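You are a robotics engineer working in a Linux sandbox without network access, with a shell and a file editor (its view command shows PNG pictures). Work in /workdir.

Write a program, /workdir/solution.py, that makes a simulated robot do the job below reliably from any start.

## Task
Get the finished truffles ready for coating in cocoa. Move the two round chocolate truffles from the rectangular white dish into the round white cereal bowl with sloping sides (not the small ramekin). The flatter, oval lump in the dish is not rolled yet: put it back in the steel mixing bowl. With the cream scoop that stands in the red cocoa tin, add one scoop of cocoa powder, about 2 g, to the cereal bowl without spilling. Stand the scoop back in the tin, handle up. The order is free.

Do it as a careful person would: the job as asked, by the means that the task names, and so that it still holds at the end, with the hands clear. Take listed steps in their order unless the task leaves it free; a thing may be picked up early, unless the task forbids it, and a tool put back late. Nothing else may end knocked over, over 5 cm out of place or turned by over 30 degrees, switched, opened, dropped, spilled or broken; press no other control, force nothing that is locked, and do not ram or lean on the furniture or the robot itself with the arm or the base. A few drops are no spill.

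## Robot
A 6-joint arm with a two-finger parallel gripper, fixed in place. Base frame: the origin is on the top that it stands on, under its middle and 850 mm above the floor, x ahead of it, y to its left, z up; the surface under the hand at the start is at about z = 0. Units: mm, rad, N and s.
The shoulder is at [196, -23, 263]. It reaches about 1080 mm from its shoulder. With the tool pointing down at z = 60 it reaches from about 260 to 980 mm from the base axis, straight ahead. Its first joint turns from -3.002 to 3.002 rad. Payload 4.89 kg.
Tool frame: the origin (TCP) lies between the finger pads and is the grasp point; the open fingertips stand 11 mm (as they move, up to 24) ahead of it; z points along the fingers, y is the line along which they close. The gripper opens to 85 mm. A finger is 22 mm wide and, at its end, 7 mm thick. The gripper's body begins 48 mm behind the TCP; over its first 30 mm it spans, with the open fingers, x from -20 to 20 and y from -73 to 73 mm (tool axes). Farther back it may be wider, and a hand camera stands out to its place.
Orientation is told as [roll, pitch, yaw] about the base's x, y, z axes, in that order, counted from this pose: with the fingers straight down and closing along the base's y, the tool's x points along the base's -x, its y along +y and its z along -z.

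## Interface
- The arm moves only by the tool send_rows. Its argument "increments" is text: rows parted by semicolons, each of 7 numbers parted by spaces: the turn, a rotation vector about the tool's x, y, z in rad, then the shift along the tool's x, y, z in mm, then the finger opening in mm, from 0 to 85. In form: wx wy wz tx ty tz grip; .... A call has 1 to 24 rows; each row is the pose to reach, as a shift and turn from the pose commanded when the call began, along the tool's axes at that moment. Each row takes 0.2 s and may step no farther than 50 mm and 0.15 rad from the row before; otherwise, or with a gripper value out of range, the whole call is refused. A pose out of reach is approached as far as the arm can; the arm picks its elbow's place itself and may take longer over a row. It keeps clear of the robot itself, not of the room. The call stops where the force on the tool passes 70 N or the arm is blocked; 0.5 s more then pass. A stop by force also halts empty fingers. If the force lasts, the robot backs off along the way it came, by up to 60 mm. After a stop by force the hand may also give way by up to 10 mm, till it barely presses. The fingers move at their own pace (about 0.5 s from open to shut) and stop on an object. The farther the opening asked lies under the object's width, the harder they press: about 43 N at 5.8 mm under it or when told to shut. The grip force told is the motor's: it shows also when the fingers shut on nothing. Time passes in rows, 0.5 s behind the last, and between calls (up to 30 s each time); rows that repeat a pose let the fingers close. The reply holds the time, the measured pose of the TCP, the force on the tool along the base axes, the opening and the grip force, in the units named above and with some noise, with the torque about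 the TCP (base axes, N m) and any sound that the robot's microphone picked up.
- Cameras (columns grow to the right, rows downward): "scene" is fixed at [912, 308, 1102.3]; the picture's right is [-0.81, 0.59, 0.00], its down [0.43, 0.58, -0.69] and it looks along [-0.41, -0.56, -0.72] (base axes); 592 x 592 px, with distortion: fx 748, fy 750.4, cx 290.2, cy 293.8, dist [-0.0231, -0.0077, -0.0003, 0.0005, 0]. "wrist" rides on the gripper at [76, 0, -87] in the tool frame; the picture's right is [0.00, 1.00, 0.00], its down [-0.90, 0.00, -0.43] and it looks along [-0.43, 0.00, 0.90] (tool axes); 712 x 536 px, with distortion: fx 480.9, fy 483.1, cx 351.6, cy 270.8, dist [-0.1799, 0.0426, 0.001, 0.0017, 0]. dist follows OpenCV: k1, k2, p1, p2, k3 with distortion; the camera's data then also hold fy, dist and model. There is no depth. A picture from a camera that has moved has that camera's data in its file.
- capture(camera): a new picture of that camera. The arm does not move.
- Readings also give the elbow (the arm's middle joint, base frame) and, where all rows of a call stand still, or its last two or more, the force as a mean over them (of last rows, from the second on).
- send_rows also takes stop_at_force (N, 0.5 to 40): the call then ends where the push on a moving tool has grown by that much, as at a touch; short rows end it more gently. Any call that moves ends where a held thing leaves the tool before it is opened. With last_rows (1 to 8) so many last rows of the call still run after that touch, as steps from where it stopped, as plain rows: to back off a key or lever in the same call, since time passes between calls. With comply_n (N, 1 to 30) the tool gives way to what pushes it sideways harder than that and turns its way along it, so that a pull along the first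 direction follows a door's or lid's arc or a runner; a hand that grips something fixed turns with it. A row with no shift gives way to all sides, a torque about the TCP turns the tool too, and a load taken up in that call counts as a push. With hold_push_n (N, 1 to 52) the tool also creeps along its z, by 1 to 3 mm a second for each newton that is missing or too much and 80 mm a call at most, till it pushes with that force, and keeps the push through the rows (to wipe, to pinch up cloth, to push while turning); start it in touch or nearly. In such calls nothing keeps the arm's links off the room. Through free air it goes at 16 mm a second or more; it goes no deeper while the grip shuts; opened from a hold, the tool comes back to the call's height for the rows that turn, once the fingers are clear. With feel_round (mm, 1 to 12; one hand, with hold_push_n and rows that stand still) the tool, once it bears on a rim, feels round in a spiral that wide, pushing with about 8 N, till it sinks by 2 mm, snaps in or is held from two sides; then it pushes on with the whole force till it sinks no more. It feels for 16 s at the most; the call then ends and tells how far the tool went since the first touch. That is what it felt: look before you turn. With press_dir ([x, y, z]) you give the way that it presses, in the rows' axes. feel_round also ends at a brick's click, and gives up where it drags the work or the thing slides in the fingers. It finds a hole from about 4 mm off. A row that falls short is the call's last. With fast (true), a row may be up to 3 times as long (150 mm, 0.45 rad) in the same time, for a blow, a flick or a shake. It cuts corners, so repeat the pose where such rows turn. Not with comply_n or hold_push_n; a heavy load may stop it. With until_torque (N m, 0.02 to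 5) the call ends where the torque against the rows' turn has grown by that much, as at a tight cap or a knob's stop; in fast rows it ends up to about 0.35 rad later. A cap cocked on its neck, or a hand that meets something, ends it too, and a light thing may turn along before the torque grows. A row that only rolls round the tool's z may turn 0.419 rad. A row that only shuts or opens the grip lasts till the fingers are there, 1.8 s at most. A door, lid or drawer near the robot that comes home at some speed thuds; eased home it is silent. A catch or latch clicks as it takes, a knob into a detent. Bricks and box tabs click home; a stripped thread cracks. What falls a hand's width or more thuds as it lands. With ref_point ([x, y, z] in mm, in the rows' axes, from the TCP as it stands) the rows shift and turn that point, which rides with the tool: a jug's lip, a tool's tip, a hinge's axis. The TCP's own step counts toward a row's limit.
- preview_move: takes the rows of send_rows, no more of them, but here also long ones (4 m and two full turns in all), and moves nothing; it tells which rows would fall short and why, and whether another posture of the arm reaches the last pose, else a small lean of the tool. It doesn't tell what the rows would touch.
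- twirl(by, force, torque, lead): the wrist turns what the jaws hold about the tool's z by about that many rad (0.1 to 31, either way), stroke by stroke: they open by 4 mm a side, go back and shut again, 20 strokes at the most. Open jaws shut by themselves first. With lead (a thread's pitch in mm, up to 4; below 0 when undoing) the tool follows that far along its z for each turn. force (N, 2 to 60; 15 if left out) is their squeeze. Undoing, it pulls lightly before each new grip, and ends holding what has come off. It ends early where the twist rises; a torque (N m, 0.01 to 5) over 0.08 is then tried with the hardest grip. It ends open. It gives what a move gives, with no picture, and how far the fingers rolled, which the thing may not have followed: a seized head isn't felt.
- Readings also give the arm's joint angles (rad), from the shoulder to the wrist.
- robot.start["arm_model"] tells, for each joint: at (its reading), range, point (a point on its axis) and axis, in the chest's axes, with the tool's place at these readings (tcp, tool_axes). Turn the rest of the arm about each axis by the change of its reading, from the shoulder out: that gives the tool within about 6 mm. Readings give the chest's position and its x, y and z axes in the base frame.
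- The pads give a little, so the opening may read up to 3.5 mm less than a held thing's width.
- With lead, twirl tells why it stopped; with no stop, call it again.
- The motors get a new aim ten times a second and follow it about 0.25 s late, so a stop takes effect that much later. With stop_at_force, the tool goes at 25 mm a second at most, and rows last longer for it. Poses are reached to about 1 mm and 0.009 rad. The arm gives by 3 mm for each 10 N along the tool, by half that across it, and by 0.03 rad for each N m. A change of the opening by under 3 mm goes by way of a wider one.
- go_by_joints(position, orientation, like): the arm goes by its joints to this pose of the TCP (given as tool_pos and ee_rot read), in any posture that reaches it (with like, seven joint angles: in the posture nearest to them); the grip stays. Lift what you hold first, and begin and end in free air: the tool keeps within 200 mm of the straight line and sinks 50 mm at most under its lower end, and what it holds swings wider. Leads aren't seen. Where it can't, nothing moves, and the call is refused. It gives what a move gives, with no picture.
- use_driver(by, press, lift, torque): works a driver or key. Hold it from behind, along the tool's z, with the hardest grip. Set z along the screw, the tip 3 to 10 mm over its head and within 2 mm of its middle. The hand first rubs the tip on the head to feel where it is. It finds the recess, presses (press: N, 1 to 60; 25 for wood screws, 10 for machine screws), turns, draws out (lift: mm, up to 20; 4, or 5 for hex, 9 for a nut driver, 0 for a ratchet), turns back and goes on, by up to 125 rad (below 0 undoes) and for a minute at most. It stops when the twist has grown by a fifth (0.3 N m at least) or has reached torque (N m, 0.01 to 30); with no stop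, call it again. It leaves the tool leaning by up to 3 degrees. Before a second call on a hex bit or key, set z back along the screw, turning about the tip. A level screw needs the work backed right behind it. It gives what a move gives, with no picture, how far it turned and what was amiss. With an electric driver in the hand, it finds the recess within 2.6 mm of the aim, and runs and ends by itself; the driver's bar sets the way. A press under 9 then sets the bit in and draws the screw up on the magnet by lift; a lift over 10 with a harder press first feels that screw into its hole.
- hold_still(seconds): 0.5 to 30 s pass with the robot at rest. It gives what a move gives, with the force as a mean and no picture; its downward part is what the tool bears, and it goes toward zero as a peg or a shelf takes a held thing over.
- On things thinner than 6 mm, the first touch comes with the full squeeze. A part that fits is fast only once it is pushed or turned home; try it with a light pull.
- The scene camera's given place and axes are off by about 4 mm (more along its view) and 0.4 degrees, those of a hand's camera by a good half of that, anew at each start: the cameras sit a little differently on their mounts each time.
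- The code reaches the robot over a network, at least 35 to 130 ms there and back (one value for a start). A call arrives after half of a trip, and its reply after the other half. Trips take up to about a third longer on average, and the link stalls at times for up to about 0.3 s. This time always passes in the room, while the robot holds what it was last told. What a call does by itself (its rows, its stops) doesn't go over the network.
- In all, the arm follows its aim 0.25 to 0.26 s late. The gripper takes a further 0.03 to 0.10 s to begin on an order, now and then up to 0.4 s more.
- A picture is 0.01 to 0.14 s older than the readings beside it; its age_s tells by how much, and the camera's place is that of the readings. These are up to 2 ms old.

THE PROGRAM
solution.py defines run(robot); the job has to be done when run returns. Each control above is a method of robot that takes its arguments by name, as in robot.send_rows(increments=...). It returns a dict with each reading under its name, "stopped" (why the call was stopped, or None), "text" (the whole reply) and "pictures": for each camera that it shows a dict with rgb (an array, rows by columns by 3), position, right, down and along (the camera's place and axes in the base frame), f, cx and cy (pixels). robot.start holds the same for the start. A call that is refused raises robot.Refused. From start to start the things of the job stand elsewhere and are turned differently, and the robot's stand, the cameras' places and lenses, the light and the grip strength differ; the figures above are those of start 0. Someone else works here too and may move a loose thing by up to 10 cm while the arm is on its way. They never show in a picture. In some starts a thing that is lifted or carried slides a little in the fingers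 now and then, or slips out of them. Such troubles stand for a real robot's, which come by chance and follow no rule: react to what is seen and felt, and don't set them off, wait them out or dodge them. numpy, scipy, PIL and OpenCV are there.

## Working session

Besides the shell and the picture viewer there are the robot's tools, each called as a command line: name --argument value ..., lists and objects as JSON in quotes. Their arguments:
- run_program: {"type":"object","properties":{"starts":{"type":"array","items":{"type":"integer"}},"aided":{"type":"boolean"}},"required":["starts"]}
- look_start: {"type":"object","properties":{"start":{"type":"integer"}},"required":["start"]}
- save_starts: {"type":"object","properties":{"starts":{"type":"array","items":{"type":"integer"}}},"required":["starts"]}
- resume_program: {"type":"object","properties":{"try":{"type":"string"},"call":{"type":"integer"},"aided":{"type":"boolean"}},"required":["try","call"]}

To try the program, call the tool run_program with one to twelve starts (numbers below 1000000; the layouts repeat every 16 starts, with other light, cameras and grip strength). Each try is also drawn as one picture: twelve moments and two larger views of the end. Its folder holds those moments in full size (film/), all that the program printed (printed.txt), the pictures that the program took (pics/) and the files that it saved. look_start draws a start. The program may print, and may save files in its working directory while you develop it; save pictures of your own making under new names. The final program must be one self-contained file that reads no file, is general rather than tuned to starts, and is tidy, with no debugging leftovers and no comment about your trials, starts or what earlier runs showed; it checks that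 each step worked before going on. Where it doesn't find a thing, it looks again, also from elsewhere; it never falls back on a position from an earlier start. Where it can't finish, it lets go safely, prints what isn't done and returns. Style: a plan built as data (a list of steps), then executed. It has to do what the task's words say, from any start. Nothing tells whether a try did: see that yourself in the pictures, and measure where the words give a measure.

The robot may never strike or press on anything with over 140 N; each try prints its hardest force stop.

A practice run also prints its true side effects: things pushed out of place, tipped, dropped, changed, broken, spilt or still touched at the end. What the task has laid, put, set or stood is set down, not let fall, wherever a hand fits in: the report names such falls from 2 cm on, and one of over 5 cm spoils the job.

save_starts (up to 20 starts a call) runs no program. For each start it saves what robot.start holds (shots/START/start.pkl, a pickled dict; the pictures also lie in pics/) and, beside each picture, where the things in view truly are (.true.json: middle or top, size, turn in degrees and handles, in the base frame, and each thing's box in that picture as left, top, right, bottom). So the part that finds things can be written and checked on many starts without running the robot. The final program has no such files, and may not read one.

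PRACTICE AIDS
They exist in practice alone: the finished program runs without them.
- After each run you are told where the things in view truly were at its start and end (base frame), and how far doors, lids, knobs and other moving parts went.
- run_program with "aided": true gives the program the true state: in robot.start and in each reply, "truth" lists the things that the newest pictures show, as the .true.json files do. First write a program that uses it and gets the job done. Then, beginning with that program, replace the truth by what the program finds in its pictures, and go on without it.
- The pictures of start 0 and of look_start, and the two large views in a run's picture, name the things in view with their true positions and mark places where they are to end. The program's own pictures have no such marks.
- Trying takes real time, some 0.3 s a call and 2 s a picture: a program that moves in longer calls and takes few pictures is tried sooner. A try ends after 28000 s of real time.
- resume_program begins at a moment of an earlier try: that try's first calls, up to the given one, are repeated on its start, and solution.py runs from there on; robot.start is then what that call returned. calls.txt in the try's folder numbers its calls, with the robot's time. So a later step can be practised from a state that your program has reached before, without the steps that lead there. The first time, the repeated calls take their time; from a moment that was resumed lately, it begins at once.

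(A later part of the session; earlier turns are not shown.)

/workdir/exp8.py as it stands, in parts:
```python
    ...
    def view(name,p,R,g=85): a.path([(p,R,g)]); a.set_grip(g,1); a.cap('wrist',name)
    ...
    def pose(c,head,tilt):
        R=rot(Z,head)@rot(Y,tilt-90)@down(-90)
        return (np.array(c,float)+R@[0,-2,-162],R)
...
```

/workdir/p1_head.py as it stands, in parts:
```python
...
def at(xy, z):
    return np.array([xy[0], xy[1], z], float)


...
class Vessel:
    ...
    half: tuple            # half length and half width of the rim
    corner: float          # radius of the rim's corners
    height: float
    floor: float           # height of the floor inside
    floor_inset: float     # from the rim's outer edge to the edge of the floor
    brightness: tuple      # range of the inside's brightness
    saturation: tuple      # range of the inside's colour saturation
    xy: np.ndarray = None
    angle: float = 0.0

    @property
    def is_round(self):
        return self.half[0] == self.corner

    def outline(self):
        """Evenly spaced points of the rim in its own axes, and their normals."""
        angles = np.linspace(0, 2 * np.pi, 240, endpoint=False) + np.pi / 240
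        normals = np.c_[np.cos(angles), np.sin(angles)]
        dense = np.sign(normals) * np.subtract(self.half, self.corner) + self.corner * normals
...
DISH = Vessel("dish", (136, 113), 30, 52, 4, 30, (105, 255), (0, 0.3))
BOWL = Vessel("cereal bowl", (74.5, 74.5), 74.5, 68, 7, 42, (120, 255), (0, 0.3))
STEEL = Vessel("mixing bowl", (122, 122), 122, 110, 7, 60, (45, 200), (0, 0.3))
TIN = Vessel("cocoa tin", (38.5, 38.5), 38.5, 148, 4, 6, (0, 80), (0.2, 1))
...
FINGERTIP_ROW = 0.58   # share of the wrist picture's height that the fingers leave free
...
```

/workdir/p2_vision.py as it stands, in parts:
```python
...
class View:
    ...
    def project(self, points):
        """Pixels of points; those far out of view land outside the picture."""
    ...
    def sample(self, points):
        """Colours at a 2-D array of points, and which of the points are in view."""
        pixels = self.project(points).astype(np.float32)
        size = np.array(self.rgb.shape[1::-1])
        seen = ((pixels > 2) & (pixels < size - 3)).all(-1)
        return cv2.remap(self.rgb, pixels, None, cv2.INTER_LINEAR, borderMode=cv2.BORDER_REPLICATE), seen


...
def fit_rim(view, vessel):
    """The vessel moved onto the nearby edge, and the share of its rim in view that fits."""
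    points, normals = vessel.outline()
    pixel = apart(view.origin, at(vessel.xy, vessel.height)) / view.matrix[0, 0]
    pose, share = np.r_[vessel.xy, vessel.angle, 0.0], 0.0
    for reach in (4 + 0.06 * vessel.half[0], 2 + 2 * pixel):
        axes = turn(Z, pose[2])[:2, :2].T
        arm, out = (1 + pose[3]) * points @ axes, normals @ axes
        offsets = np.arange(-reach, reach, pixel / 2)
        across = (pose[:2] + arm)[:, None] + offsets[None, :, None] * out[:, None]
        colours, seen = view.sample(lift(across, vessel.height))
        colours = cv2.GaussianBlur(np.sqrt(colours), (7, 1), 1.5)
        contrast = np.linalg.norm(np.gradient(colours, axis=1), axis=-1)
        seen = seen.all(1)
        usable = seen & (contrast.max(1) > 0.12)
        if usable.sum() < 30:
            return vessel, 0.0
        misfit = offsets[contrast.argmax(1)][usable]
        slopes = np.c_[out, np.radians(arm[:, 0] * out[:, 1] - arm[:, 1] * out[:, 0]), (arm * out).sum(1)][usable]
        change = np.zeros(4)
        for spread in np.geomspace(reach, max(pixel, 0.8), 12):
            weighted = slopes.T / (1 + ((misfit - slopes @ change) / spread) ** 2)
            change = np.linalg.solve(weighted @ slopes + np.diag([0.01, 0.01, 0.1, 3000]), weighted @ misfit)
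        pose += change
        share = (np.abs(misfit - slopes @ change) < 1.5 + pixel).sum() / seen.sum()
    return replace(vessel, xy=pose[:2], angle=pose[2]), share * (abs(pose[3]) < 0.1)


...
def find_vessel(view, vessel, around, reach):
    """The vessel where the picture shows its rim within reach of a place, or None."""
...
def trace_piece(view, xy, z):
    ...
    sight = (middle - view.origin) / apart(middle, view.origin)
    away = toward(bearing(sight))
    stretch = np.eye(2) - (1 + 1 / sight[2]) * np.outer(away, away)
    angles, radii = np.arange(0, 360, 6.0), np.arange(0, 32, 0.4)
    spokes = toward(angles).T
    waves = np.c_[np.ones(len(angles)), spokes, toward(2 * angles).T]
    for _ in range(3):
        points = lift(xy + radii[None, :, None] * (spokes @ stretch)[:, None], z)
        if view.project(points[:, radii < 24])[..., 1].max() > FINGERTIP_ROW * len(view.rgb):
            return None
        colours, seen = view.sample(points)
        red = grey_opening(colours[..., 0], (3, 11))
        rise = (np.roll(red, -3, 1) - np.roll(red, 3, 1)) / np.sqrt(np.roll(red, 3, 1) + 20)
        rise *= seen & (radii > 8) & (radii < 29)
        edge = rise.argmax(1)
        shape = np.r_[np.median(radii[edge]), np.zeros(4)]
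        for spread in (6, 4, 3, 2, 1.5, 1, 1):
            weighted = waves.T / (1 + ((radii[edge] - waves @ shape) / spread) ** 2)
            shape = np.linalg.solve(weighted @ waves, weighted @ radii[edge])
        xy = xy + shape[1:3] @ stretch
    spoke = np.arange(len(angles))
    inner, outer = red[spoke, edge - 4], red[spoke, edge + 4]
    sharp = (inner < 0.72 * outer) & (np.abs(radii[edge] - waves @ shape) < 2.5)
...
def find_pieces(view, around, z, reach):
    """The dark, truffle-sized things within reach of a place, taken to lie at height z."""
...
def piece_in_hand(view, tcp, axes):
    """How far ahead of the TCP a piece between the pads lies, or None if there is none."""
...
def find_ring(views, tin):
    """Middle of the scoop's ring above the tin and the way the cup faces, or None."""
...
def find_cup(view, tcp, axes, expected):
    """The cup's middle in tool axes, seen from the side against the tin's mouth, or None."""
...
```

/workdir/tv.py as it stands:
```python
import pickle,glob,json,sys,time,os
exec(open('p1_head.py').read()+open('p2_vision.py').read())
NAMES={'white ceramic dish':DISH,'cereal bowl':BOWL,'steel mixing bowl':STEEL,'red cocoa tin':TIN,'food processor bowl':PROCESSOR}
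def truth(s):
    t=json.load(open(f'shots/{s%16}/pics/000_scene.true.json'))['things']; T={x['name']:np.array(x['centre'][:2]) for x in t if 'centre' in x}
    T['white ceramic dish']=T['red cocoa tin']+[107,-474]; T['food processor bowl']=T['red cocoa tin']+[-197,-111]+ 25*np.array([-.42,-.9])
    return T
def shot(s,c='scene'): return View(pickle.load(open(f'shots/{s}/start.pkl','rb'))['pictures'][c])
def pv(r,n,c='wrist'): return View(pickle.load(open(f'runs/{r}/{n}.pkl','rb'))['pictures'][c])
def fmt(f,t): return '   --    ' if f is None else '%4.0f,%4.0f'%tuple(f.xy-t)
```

View /workdir/v/a.png

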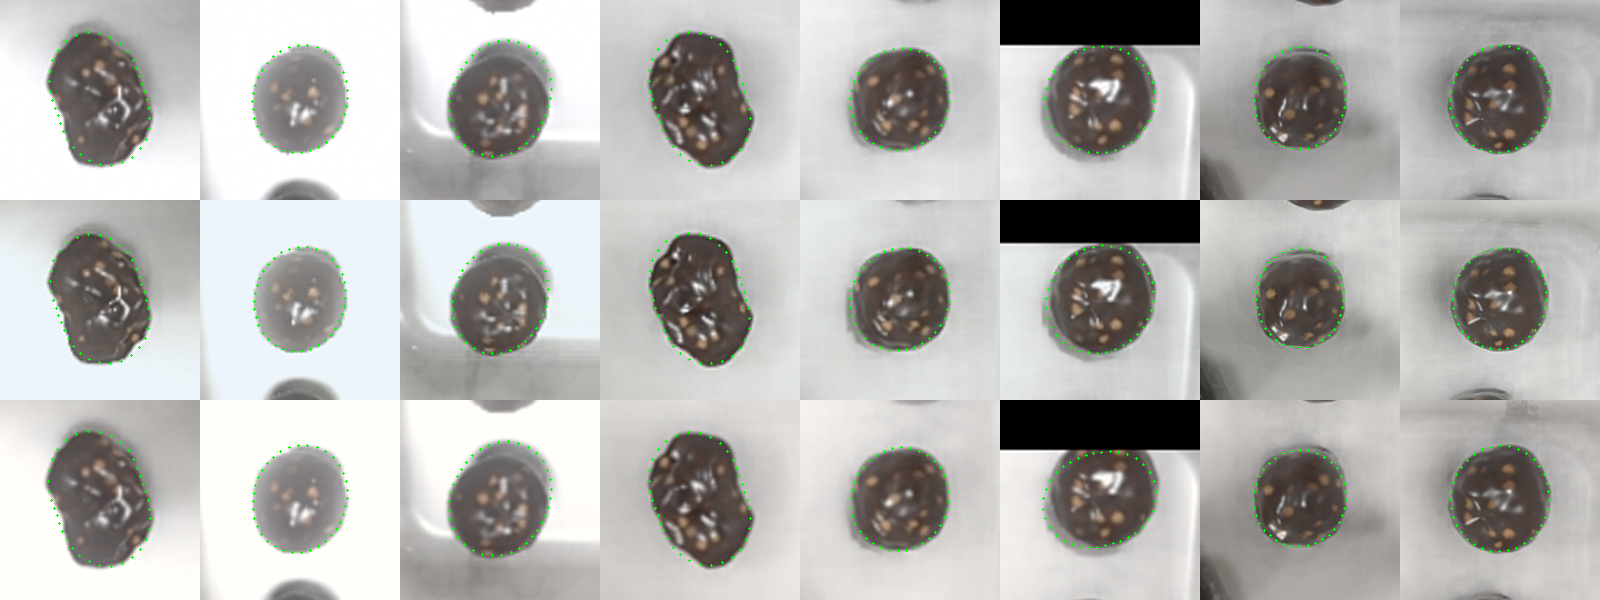

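```bash
cd /workdir && python3 - <<'EOF'
s=open('p2_vision.py').read()
s=s.replace('''        if view.project(points[:, radii < 24])[..., 1].max() > FINGERTIP_ROW * len(view.rgb):
            return None
        colours, seen = view.sample(points)
''','''        colours, seen = view.sample(points)
        seen &= view.project(points)[..., 1] < FINGERTIP_ROW * len(view.rgb)
        if not seen[:, radii < 20].all():
            return None
''')
open('p2_vision.py','w').write(s)
EOF
cat > t6.py <<'EOF'
from tv import *
CAM=np.array([[0,1,0],[-0.903,0,-0.43],[-0.43,0,0.903]])
def tool(v):
    R=v.axes.T@CAM; return v.origin-R@[76,0,-87],R
for s in range(20,32):
    r=f'011_start{s}'; T=truth(s)
    b=[find_vessel(pv(r,n),BOWL,T['cereal bowl']+[20,-30],120) for n in('b0','b1','n')]
    m=[find_vessel(pv(r,n),STEEL,T['steel mixing bowl']+[20,-30],120) for n in('m0','m1')]
    ti=[find_vessel(pv(r,n),TIN,T['red cocoa tin']+[20,-30],120) for n in('t0','t1','t2','l','r','s')]
    print(s,'B',*[fmt(x,T['cereal bowl']) for x in b],'S',*[fmt(x,T['steel mixing bowl']) for x in m],'T',*[fmt(x,T['red cocoa tin']) for x in ti])
    t=time.time(); out=[]
    for N in (['t1'],['t0','t1'],['t1','t2'],['t0','t1','t2'],['s']):
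        g=find_ring([pv(r,n) for n in N],ti[1] or ti[2]); out.append('--' if g is None else '%5.1f %5.1f %5.1f h%3.0f'%(*(g[0]-at(T['red cocoa tin'],0)-[-38.2,0,172.2]),g[1]))
    print('   ring',' | '.join(out),round(time.time()-t,1),' cup',*[(lambda c:c if c is None else c.round(1))(find_cup(pv(r,n),*tool(pv(r,n)),np.array([0,2,162.]))) for n in 'lr'])
for r in ('009_start0','009_start1','009_start5'):
    print(r,[(n,piece_in_hand(pv(r,n),*tool(pv(r,n)))) for n in 'a0 b0 c0 e0 f0 c1 e1 f1 b2 c2 e2 f2'.split()])
    print([[(p.xy.round(),round(p.length),round(p.width)) for p in find_pieces(pv(r,n),truth(int(r[9:]))['cereal bowl'],23,60)] for n in ('f0','f1')])
EOF
python3 t6.py
```

```text
20 B   -1,   0   -1,   0   -2,  -0 S   -4,   5    --     T   -2,   0   -1,  -0   -1,  -0   -1,   0   -2,   0   -1,   0
   ring   0.1  -0.0  -5.0 h  1 |  -0.3   0.2  -4.3 h  0 |  -2.3  -0.1  -0.9 h  1 |  -0.4   0.2  -4.1 h  0 |  -1.1   2.5  -0.5 h  0 20.6  cup [  0.8   1.2 162. ] [  1.   1. 162.]
21 B   -2,   2   -1,  -0   -2,  -1 S   -4,   7   -2,   8 T   -2,  -1    1,  -0    2,  -0   -2,   2   -2,   2   -1,   2
   ring   1.2  -0.0  -3.3 h  1 |  -0.9  -0.3   0.1 h  0 |  -3.1  -0.3   3.1 h  0 |  -1.0  -0.4   0.2 h  0 |  -2.0   0.1  -1.6 h -1 17.5  cup [  0.4  -0.4 162. ] [  2.4  -0.9 162. ]
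22 B   -0,   1   -0,   0   -1,   1 S   -4,   5   -1,   9 T   -2,   1    0,   0    2,   1   -0,   1   -1,   1    1,   1
   ring   0.3   0.6  -3.8 h  0 |  -0.8   1.0  -1.9 h -0 |  -0.5   0.6  -2.4 h -0 |  -0.9   0.8  -1.7 h -0 |  -0.9   0.9   2.1 h -0 22.1  cup [ -0.4   1.1 162. ] [ -0.2   0.8 162. ]
23 B    2,   0    2,   3    1,  -0 S   -2,   5    --     T    2,   0   -2,   0   -5,   1    3,  -1    2,  -0    1,   0
   ring   1.1   0.7  -7.3 h  1 |   4.0   0.9 -12.6 h  1 |   3.4   1.2 -11.6 h  0 |   4.0   1.0 -12.7 h  0 |   3.9  -4.4 -10.1 h  1 21.4  cup [  0.2   3.2 162. ] [ -1.4   3.1 162. ]
24 B    0,  -0    0,  -1    0,   1 S   -2,   7   -1,   8 T   -1,   2    1,   1    1,   1    0,  -0   -0,   0    1,  -0
   ring   1.2   1.5  -4.1 h  0 |   0.7   1.7  -3.2 h -0 |  -0.4   1.4  -1.3 h  0 |   0.6   1.6  -2.7 h -0 |   0.8  -0.6  -4.4 h  1 21.1  cup [  0.4   2.4 162. ] [  1.8   1.8 162. ]
25 B   -2,   2   -1,   2   -3,  -1 S   -4,   6    --     T   -2,  -1   -2,  -1   -2,  -1   -1,   2   -2,   2   -1,   2
   ring  -2.3  -0.2  -2.1 h  0 |  -0.6  -0.1  -5.1 h -0 |  -1.6  -0.3  -3.4 h  0 |  -0.8  -0.2  -4.8 h -0 |  -0.7   3.6  -5.1 h -2 23.4  cup [  2.2   0.7 162. ] [  1.7   0.4 162. ]
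26 B   -6,   2   -5,  -0   -6,  -4 S   -9,  -3    0,  -4 T   -2,  -5    1,  -5    3,  -5   -6,   3   -6,   3   -5,   2
   ring   1.0  -4.7  -3.5 h  0 |  -0.9  -4.7  -0.1 h -0 |   0.1  -4.8  -1.5 h  0 |  -0.9  -4.7   0.1 h -0 |  -3.0   5.2  -8.8 h -1 24.1  cup [  5.9  -5.  161.9] [  3.9  -5.3 162. ]
27 B   -2,   3   -2,   3   -3,  -0 S   -3,   7    --     T   -2,  -0   -1,  -1   -1,  -1   -2,   3   -3,   4   -2,   3
   ring   0.2  -0.5  -4.8 h  0 |  -0.6  -0.3  -3.5 h -0 |  -2.0  -0.8  -1.4 h  0 |  -0.8  -0.6  -3.2 h -0 |   0.6   1.9 -10.4 h -1 22.4  cup [  2.1  -0.4 162. ] [  2.   -0.8 162. ]
28 B   -0,  -2    0,  -3   -0,  -2 S   -2,   3   -1,   6 T   -0,  -2    2,  -1    2,  -1   -1,  -2   -1,  -2    0,  -2
   ring   1.7  -0.9  -3.4 h  1 |   0.6  -1.2  -1.2 h  1 |  -1.3  -1.0   1.3 h  1 |   0.6  -1.0  -1.5 h  1 |  -3.0   6.1   5.5 h -8 23.3  cup [1.00e-01 1.20e+00 1.62e+02] [  0.4   0.6 162. ]
29 B    2,   1    2,   1   -1,   1 S   -3,   6    --     T   -2,   1   -2,   1   -3,   0    2,   1    1,   1    2,   1
   ring  -2.3   1.5  -2.0 h  1 |  -0.8   1.7  -4.8 h -0 |  -1.8   0.9  -3.3 h -0 |  -1.0   1.2  -4.7 h -0 |   0.0   9.8   3.3 h -3 23.6  cup [ -0.6   3.1 162. ] [ -0.3   3.2 162. ]
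30 B    1,   1    1,   1   -3,   1 S   -3,   7    --     T   -4,  -0   -3,  -1   -2,  -0    1,   2    1,   2    2,   1
   ring  -5.3  -0.6   2.1 h  1 |  -2.9  -0.2  -2.7 h  0 |  -4.6  -0.4   0.4 h  0 |  -3.0  -0.3  -2.2 h -0 |   0.8   2.3  -3.2 h  1 23.1  cup [  4.9   2.5 161.9] [  5.5   2.2 161.9]
31 B   -1,   1   -1,   1   -1,  -0 S   -4,   6    --     T   -0,  -0   -0,   0   -0,   0   -1,   1   -1,   2   -1,   1
   ring  -0.2   0.4  -2.0 h  1 |   1.3   0.3  -4.6 h  1 |   0.4   0.3  -3.2 h  1 |   1.3   0.3  -4.6 h  1 |  -1.3   4.6  -0.9 h -4 22.0  cup [ -2.6  -0.3 162. ] [ -2.1   0.7 162. ]
009_start0 [('a0', np.float64(15.5)), ('b0', np.float64(15.5)), ('c0', np.float64(25.5)), ('e0', np.float64(24.0)), ('f0', None), ('c1', np.float64(15.0)), ('e1', np.float64(14.0)), ('f1', None), ('b2', np.float64(26.5)), ('c2', np.float64(26.5)), ('e2', np.float64(25.0)), ('f2', None)]
[[(array([ 639., -354.]), 38, 27)], [(array([ 637., -391.]), 31, 30), (array([ 639., -356.]), 36, 28)]]
009_start1 [('a0', np.float64(9.5)), ('b0', np.float64(11.0)), ('c0', np.float64(23.5)), ('e0', np.float64(20.5)), ('f0', None), ('c1', np.float64(13.5)), ('e1', np.float64(12.5)), ('f1', None), ('b2', np.float64(25.0)), ('c2', np.float64(25.0)), ('e2', np.float64(24.0)), ('f2', None)]
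[[(array([ 687., -265.]), 39, 30)], [(array([ 685., -304.]), 32, 31), (array([ 687., -267.]), 37, 29)]]
009_start5 [('a0', np.float64(3.0)), ('b0', np.float64(5.0)), ('c0', np.float64(22.0)), ('e0', np.float64(15.0)), ('f0', None), ('c1', np.float64(8.0)), ('e1', np.float64(7.5)), ('f1', None), ('b2', np.float64(24.0)), ('c2', np.float64(21.0)), ('e2', np.float64(22.5)), ('f2', None)]
[[(array([ 648., -210.]), 38, 29)], [(array([ 648., -252.]), 36, 30), (array([ 647., -211.]), 35, 29)]]
```

```bash
cd /workdir && ls runs/011_start22/pics | head -8 && cat runs/011_start22/pics/$(ls runs/011_start22/pics | grep json | head -1) | head -c 700; python3 - <<'EOF'
s=open('p2_vision.py').read()
s=s.replace("return replace(vessel, xy=pose[:2], angle=pose[2]), share * (abs(pose[3]) < 0.1)","return replace(vessel, xy=pose[:2], angle=pose[2], scale=1 + pose[3]), share * (abs(pose[3]) < 0.1)")
open('p2_vision.py','w').write(s)
s=open('p1_head.py').read()
s=s.replace("    angle: float = 0.0\n","    angle: float = 0.0\n    scale: float = 1.0     # size as seen over true size\n")
open('p1_head.py','w').write(s)
EOF
cat > t7.py <<'EOF'
from tv import *
rz=dict(zip(range(20,32),[-4.1,.2,-1.7,-12.7,-2.7,-4.8,.1,-3.2,-1.5,-4.7,-2.2,-4.6]))
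D=[]
for s in range(20,32):
    r=f'011_start{s}'; T=truth(s); o=[]
    for n,k,nm in (('b0',BOWL,'cereal bowl'),('b1',BOWL,'cereal bowl'),('t0',TIN,'red cocoa tin'),('t1',TIN,'red cocoa tin'),('d0',DISH,'white ceramic dish')):
        v=pv(r,n); f=find_vessel(v,k,T[nm],30); h=v.origin[2]-k.height; o.append(h/f.scale-h)
    D.append(o+[rz[s]]); print(s,np.round(o,1),rz[s])
D=np.array(D); print(D.mean(0).round(1),(D[:,:-1]+D[:,-1:]).std(0).round(1))
EOF
python3 t7.py
```

```text
000_scene.json
000_scene.png
000_wrist.json
000_wrist.png
004_wrist.json
004_wrist.png
008_wrist.json
008_wrist.png
{"position": [742.2, 130.6, 895.7], "right": [-0.8058, 0.5922, 0.0], "down": [0.449, 0.611, -0.652], "along": [-0.3861, -0.5254, -0.7582], "f": 518.2, "cx": 290.2, "cy": 293.8, "fy": 519.9, "dist": [-0.0231, -0.0077, -0.0003, 0.0005, 0], "model": "radial", "age_s": 0.046}20 [-1.2 -1.2 -0.5  3.   0.1] -4.1
21 [-4.4 -4.2 -3.8 -0.  -3.6] 0.2
22 [-2.5 -2.7 -1.8  1.  -1.6] -1.7
23 [ 7.6  7.6  6.6 11.6  9.2] -12.7
24 [-1.7 -1.6 -0.9  2.5 -1.2] -2.7
25 [ 0.4  0.5 -0.1  4.1  1.6] -4.8
26 [-4.4 -4.2 -3.7  0.2 -3.4] 0.1
27 [-0.8 -0.7 -0.8  2.5 -0.3] -3.2
28 [-3.4 -3.3 -2.1  0.9 -2.2] -1.5
29 [ 0.4  0.5 -0.2  4.6  1.3] -4.7
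30 [-2.6 -2.2 -2.6  2.1 -0.9] -2.2
31 [0.1 0.5 0.6 4.9 1.2] -4.6
[-1.  -0.9 -0.8  3.1  0.  -3.5] [0.4 0.4 0.8 0.5 0.2]
```

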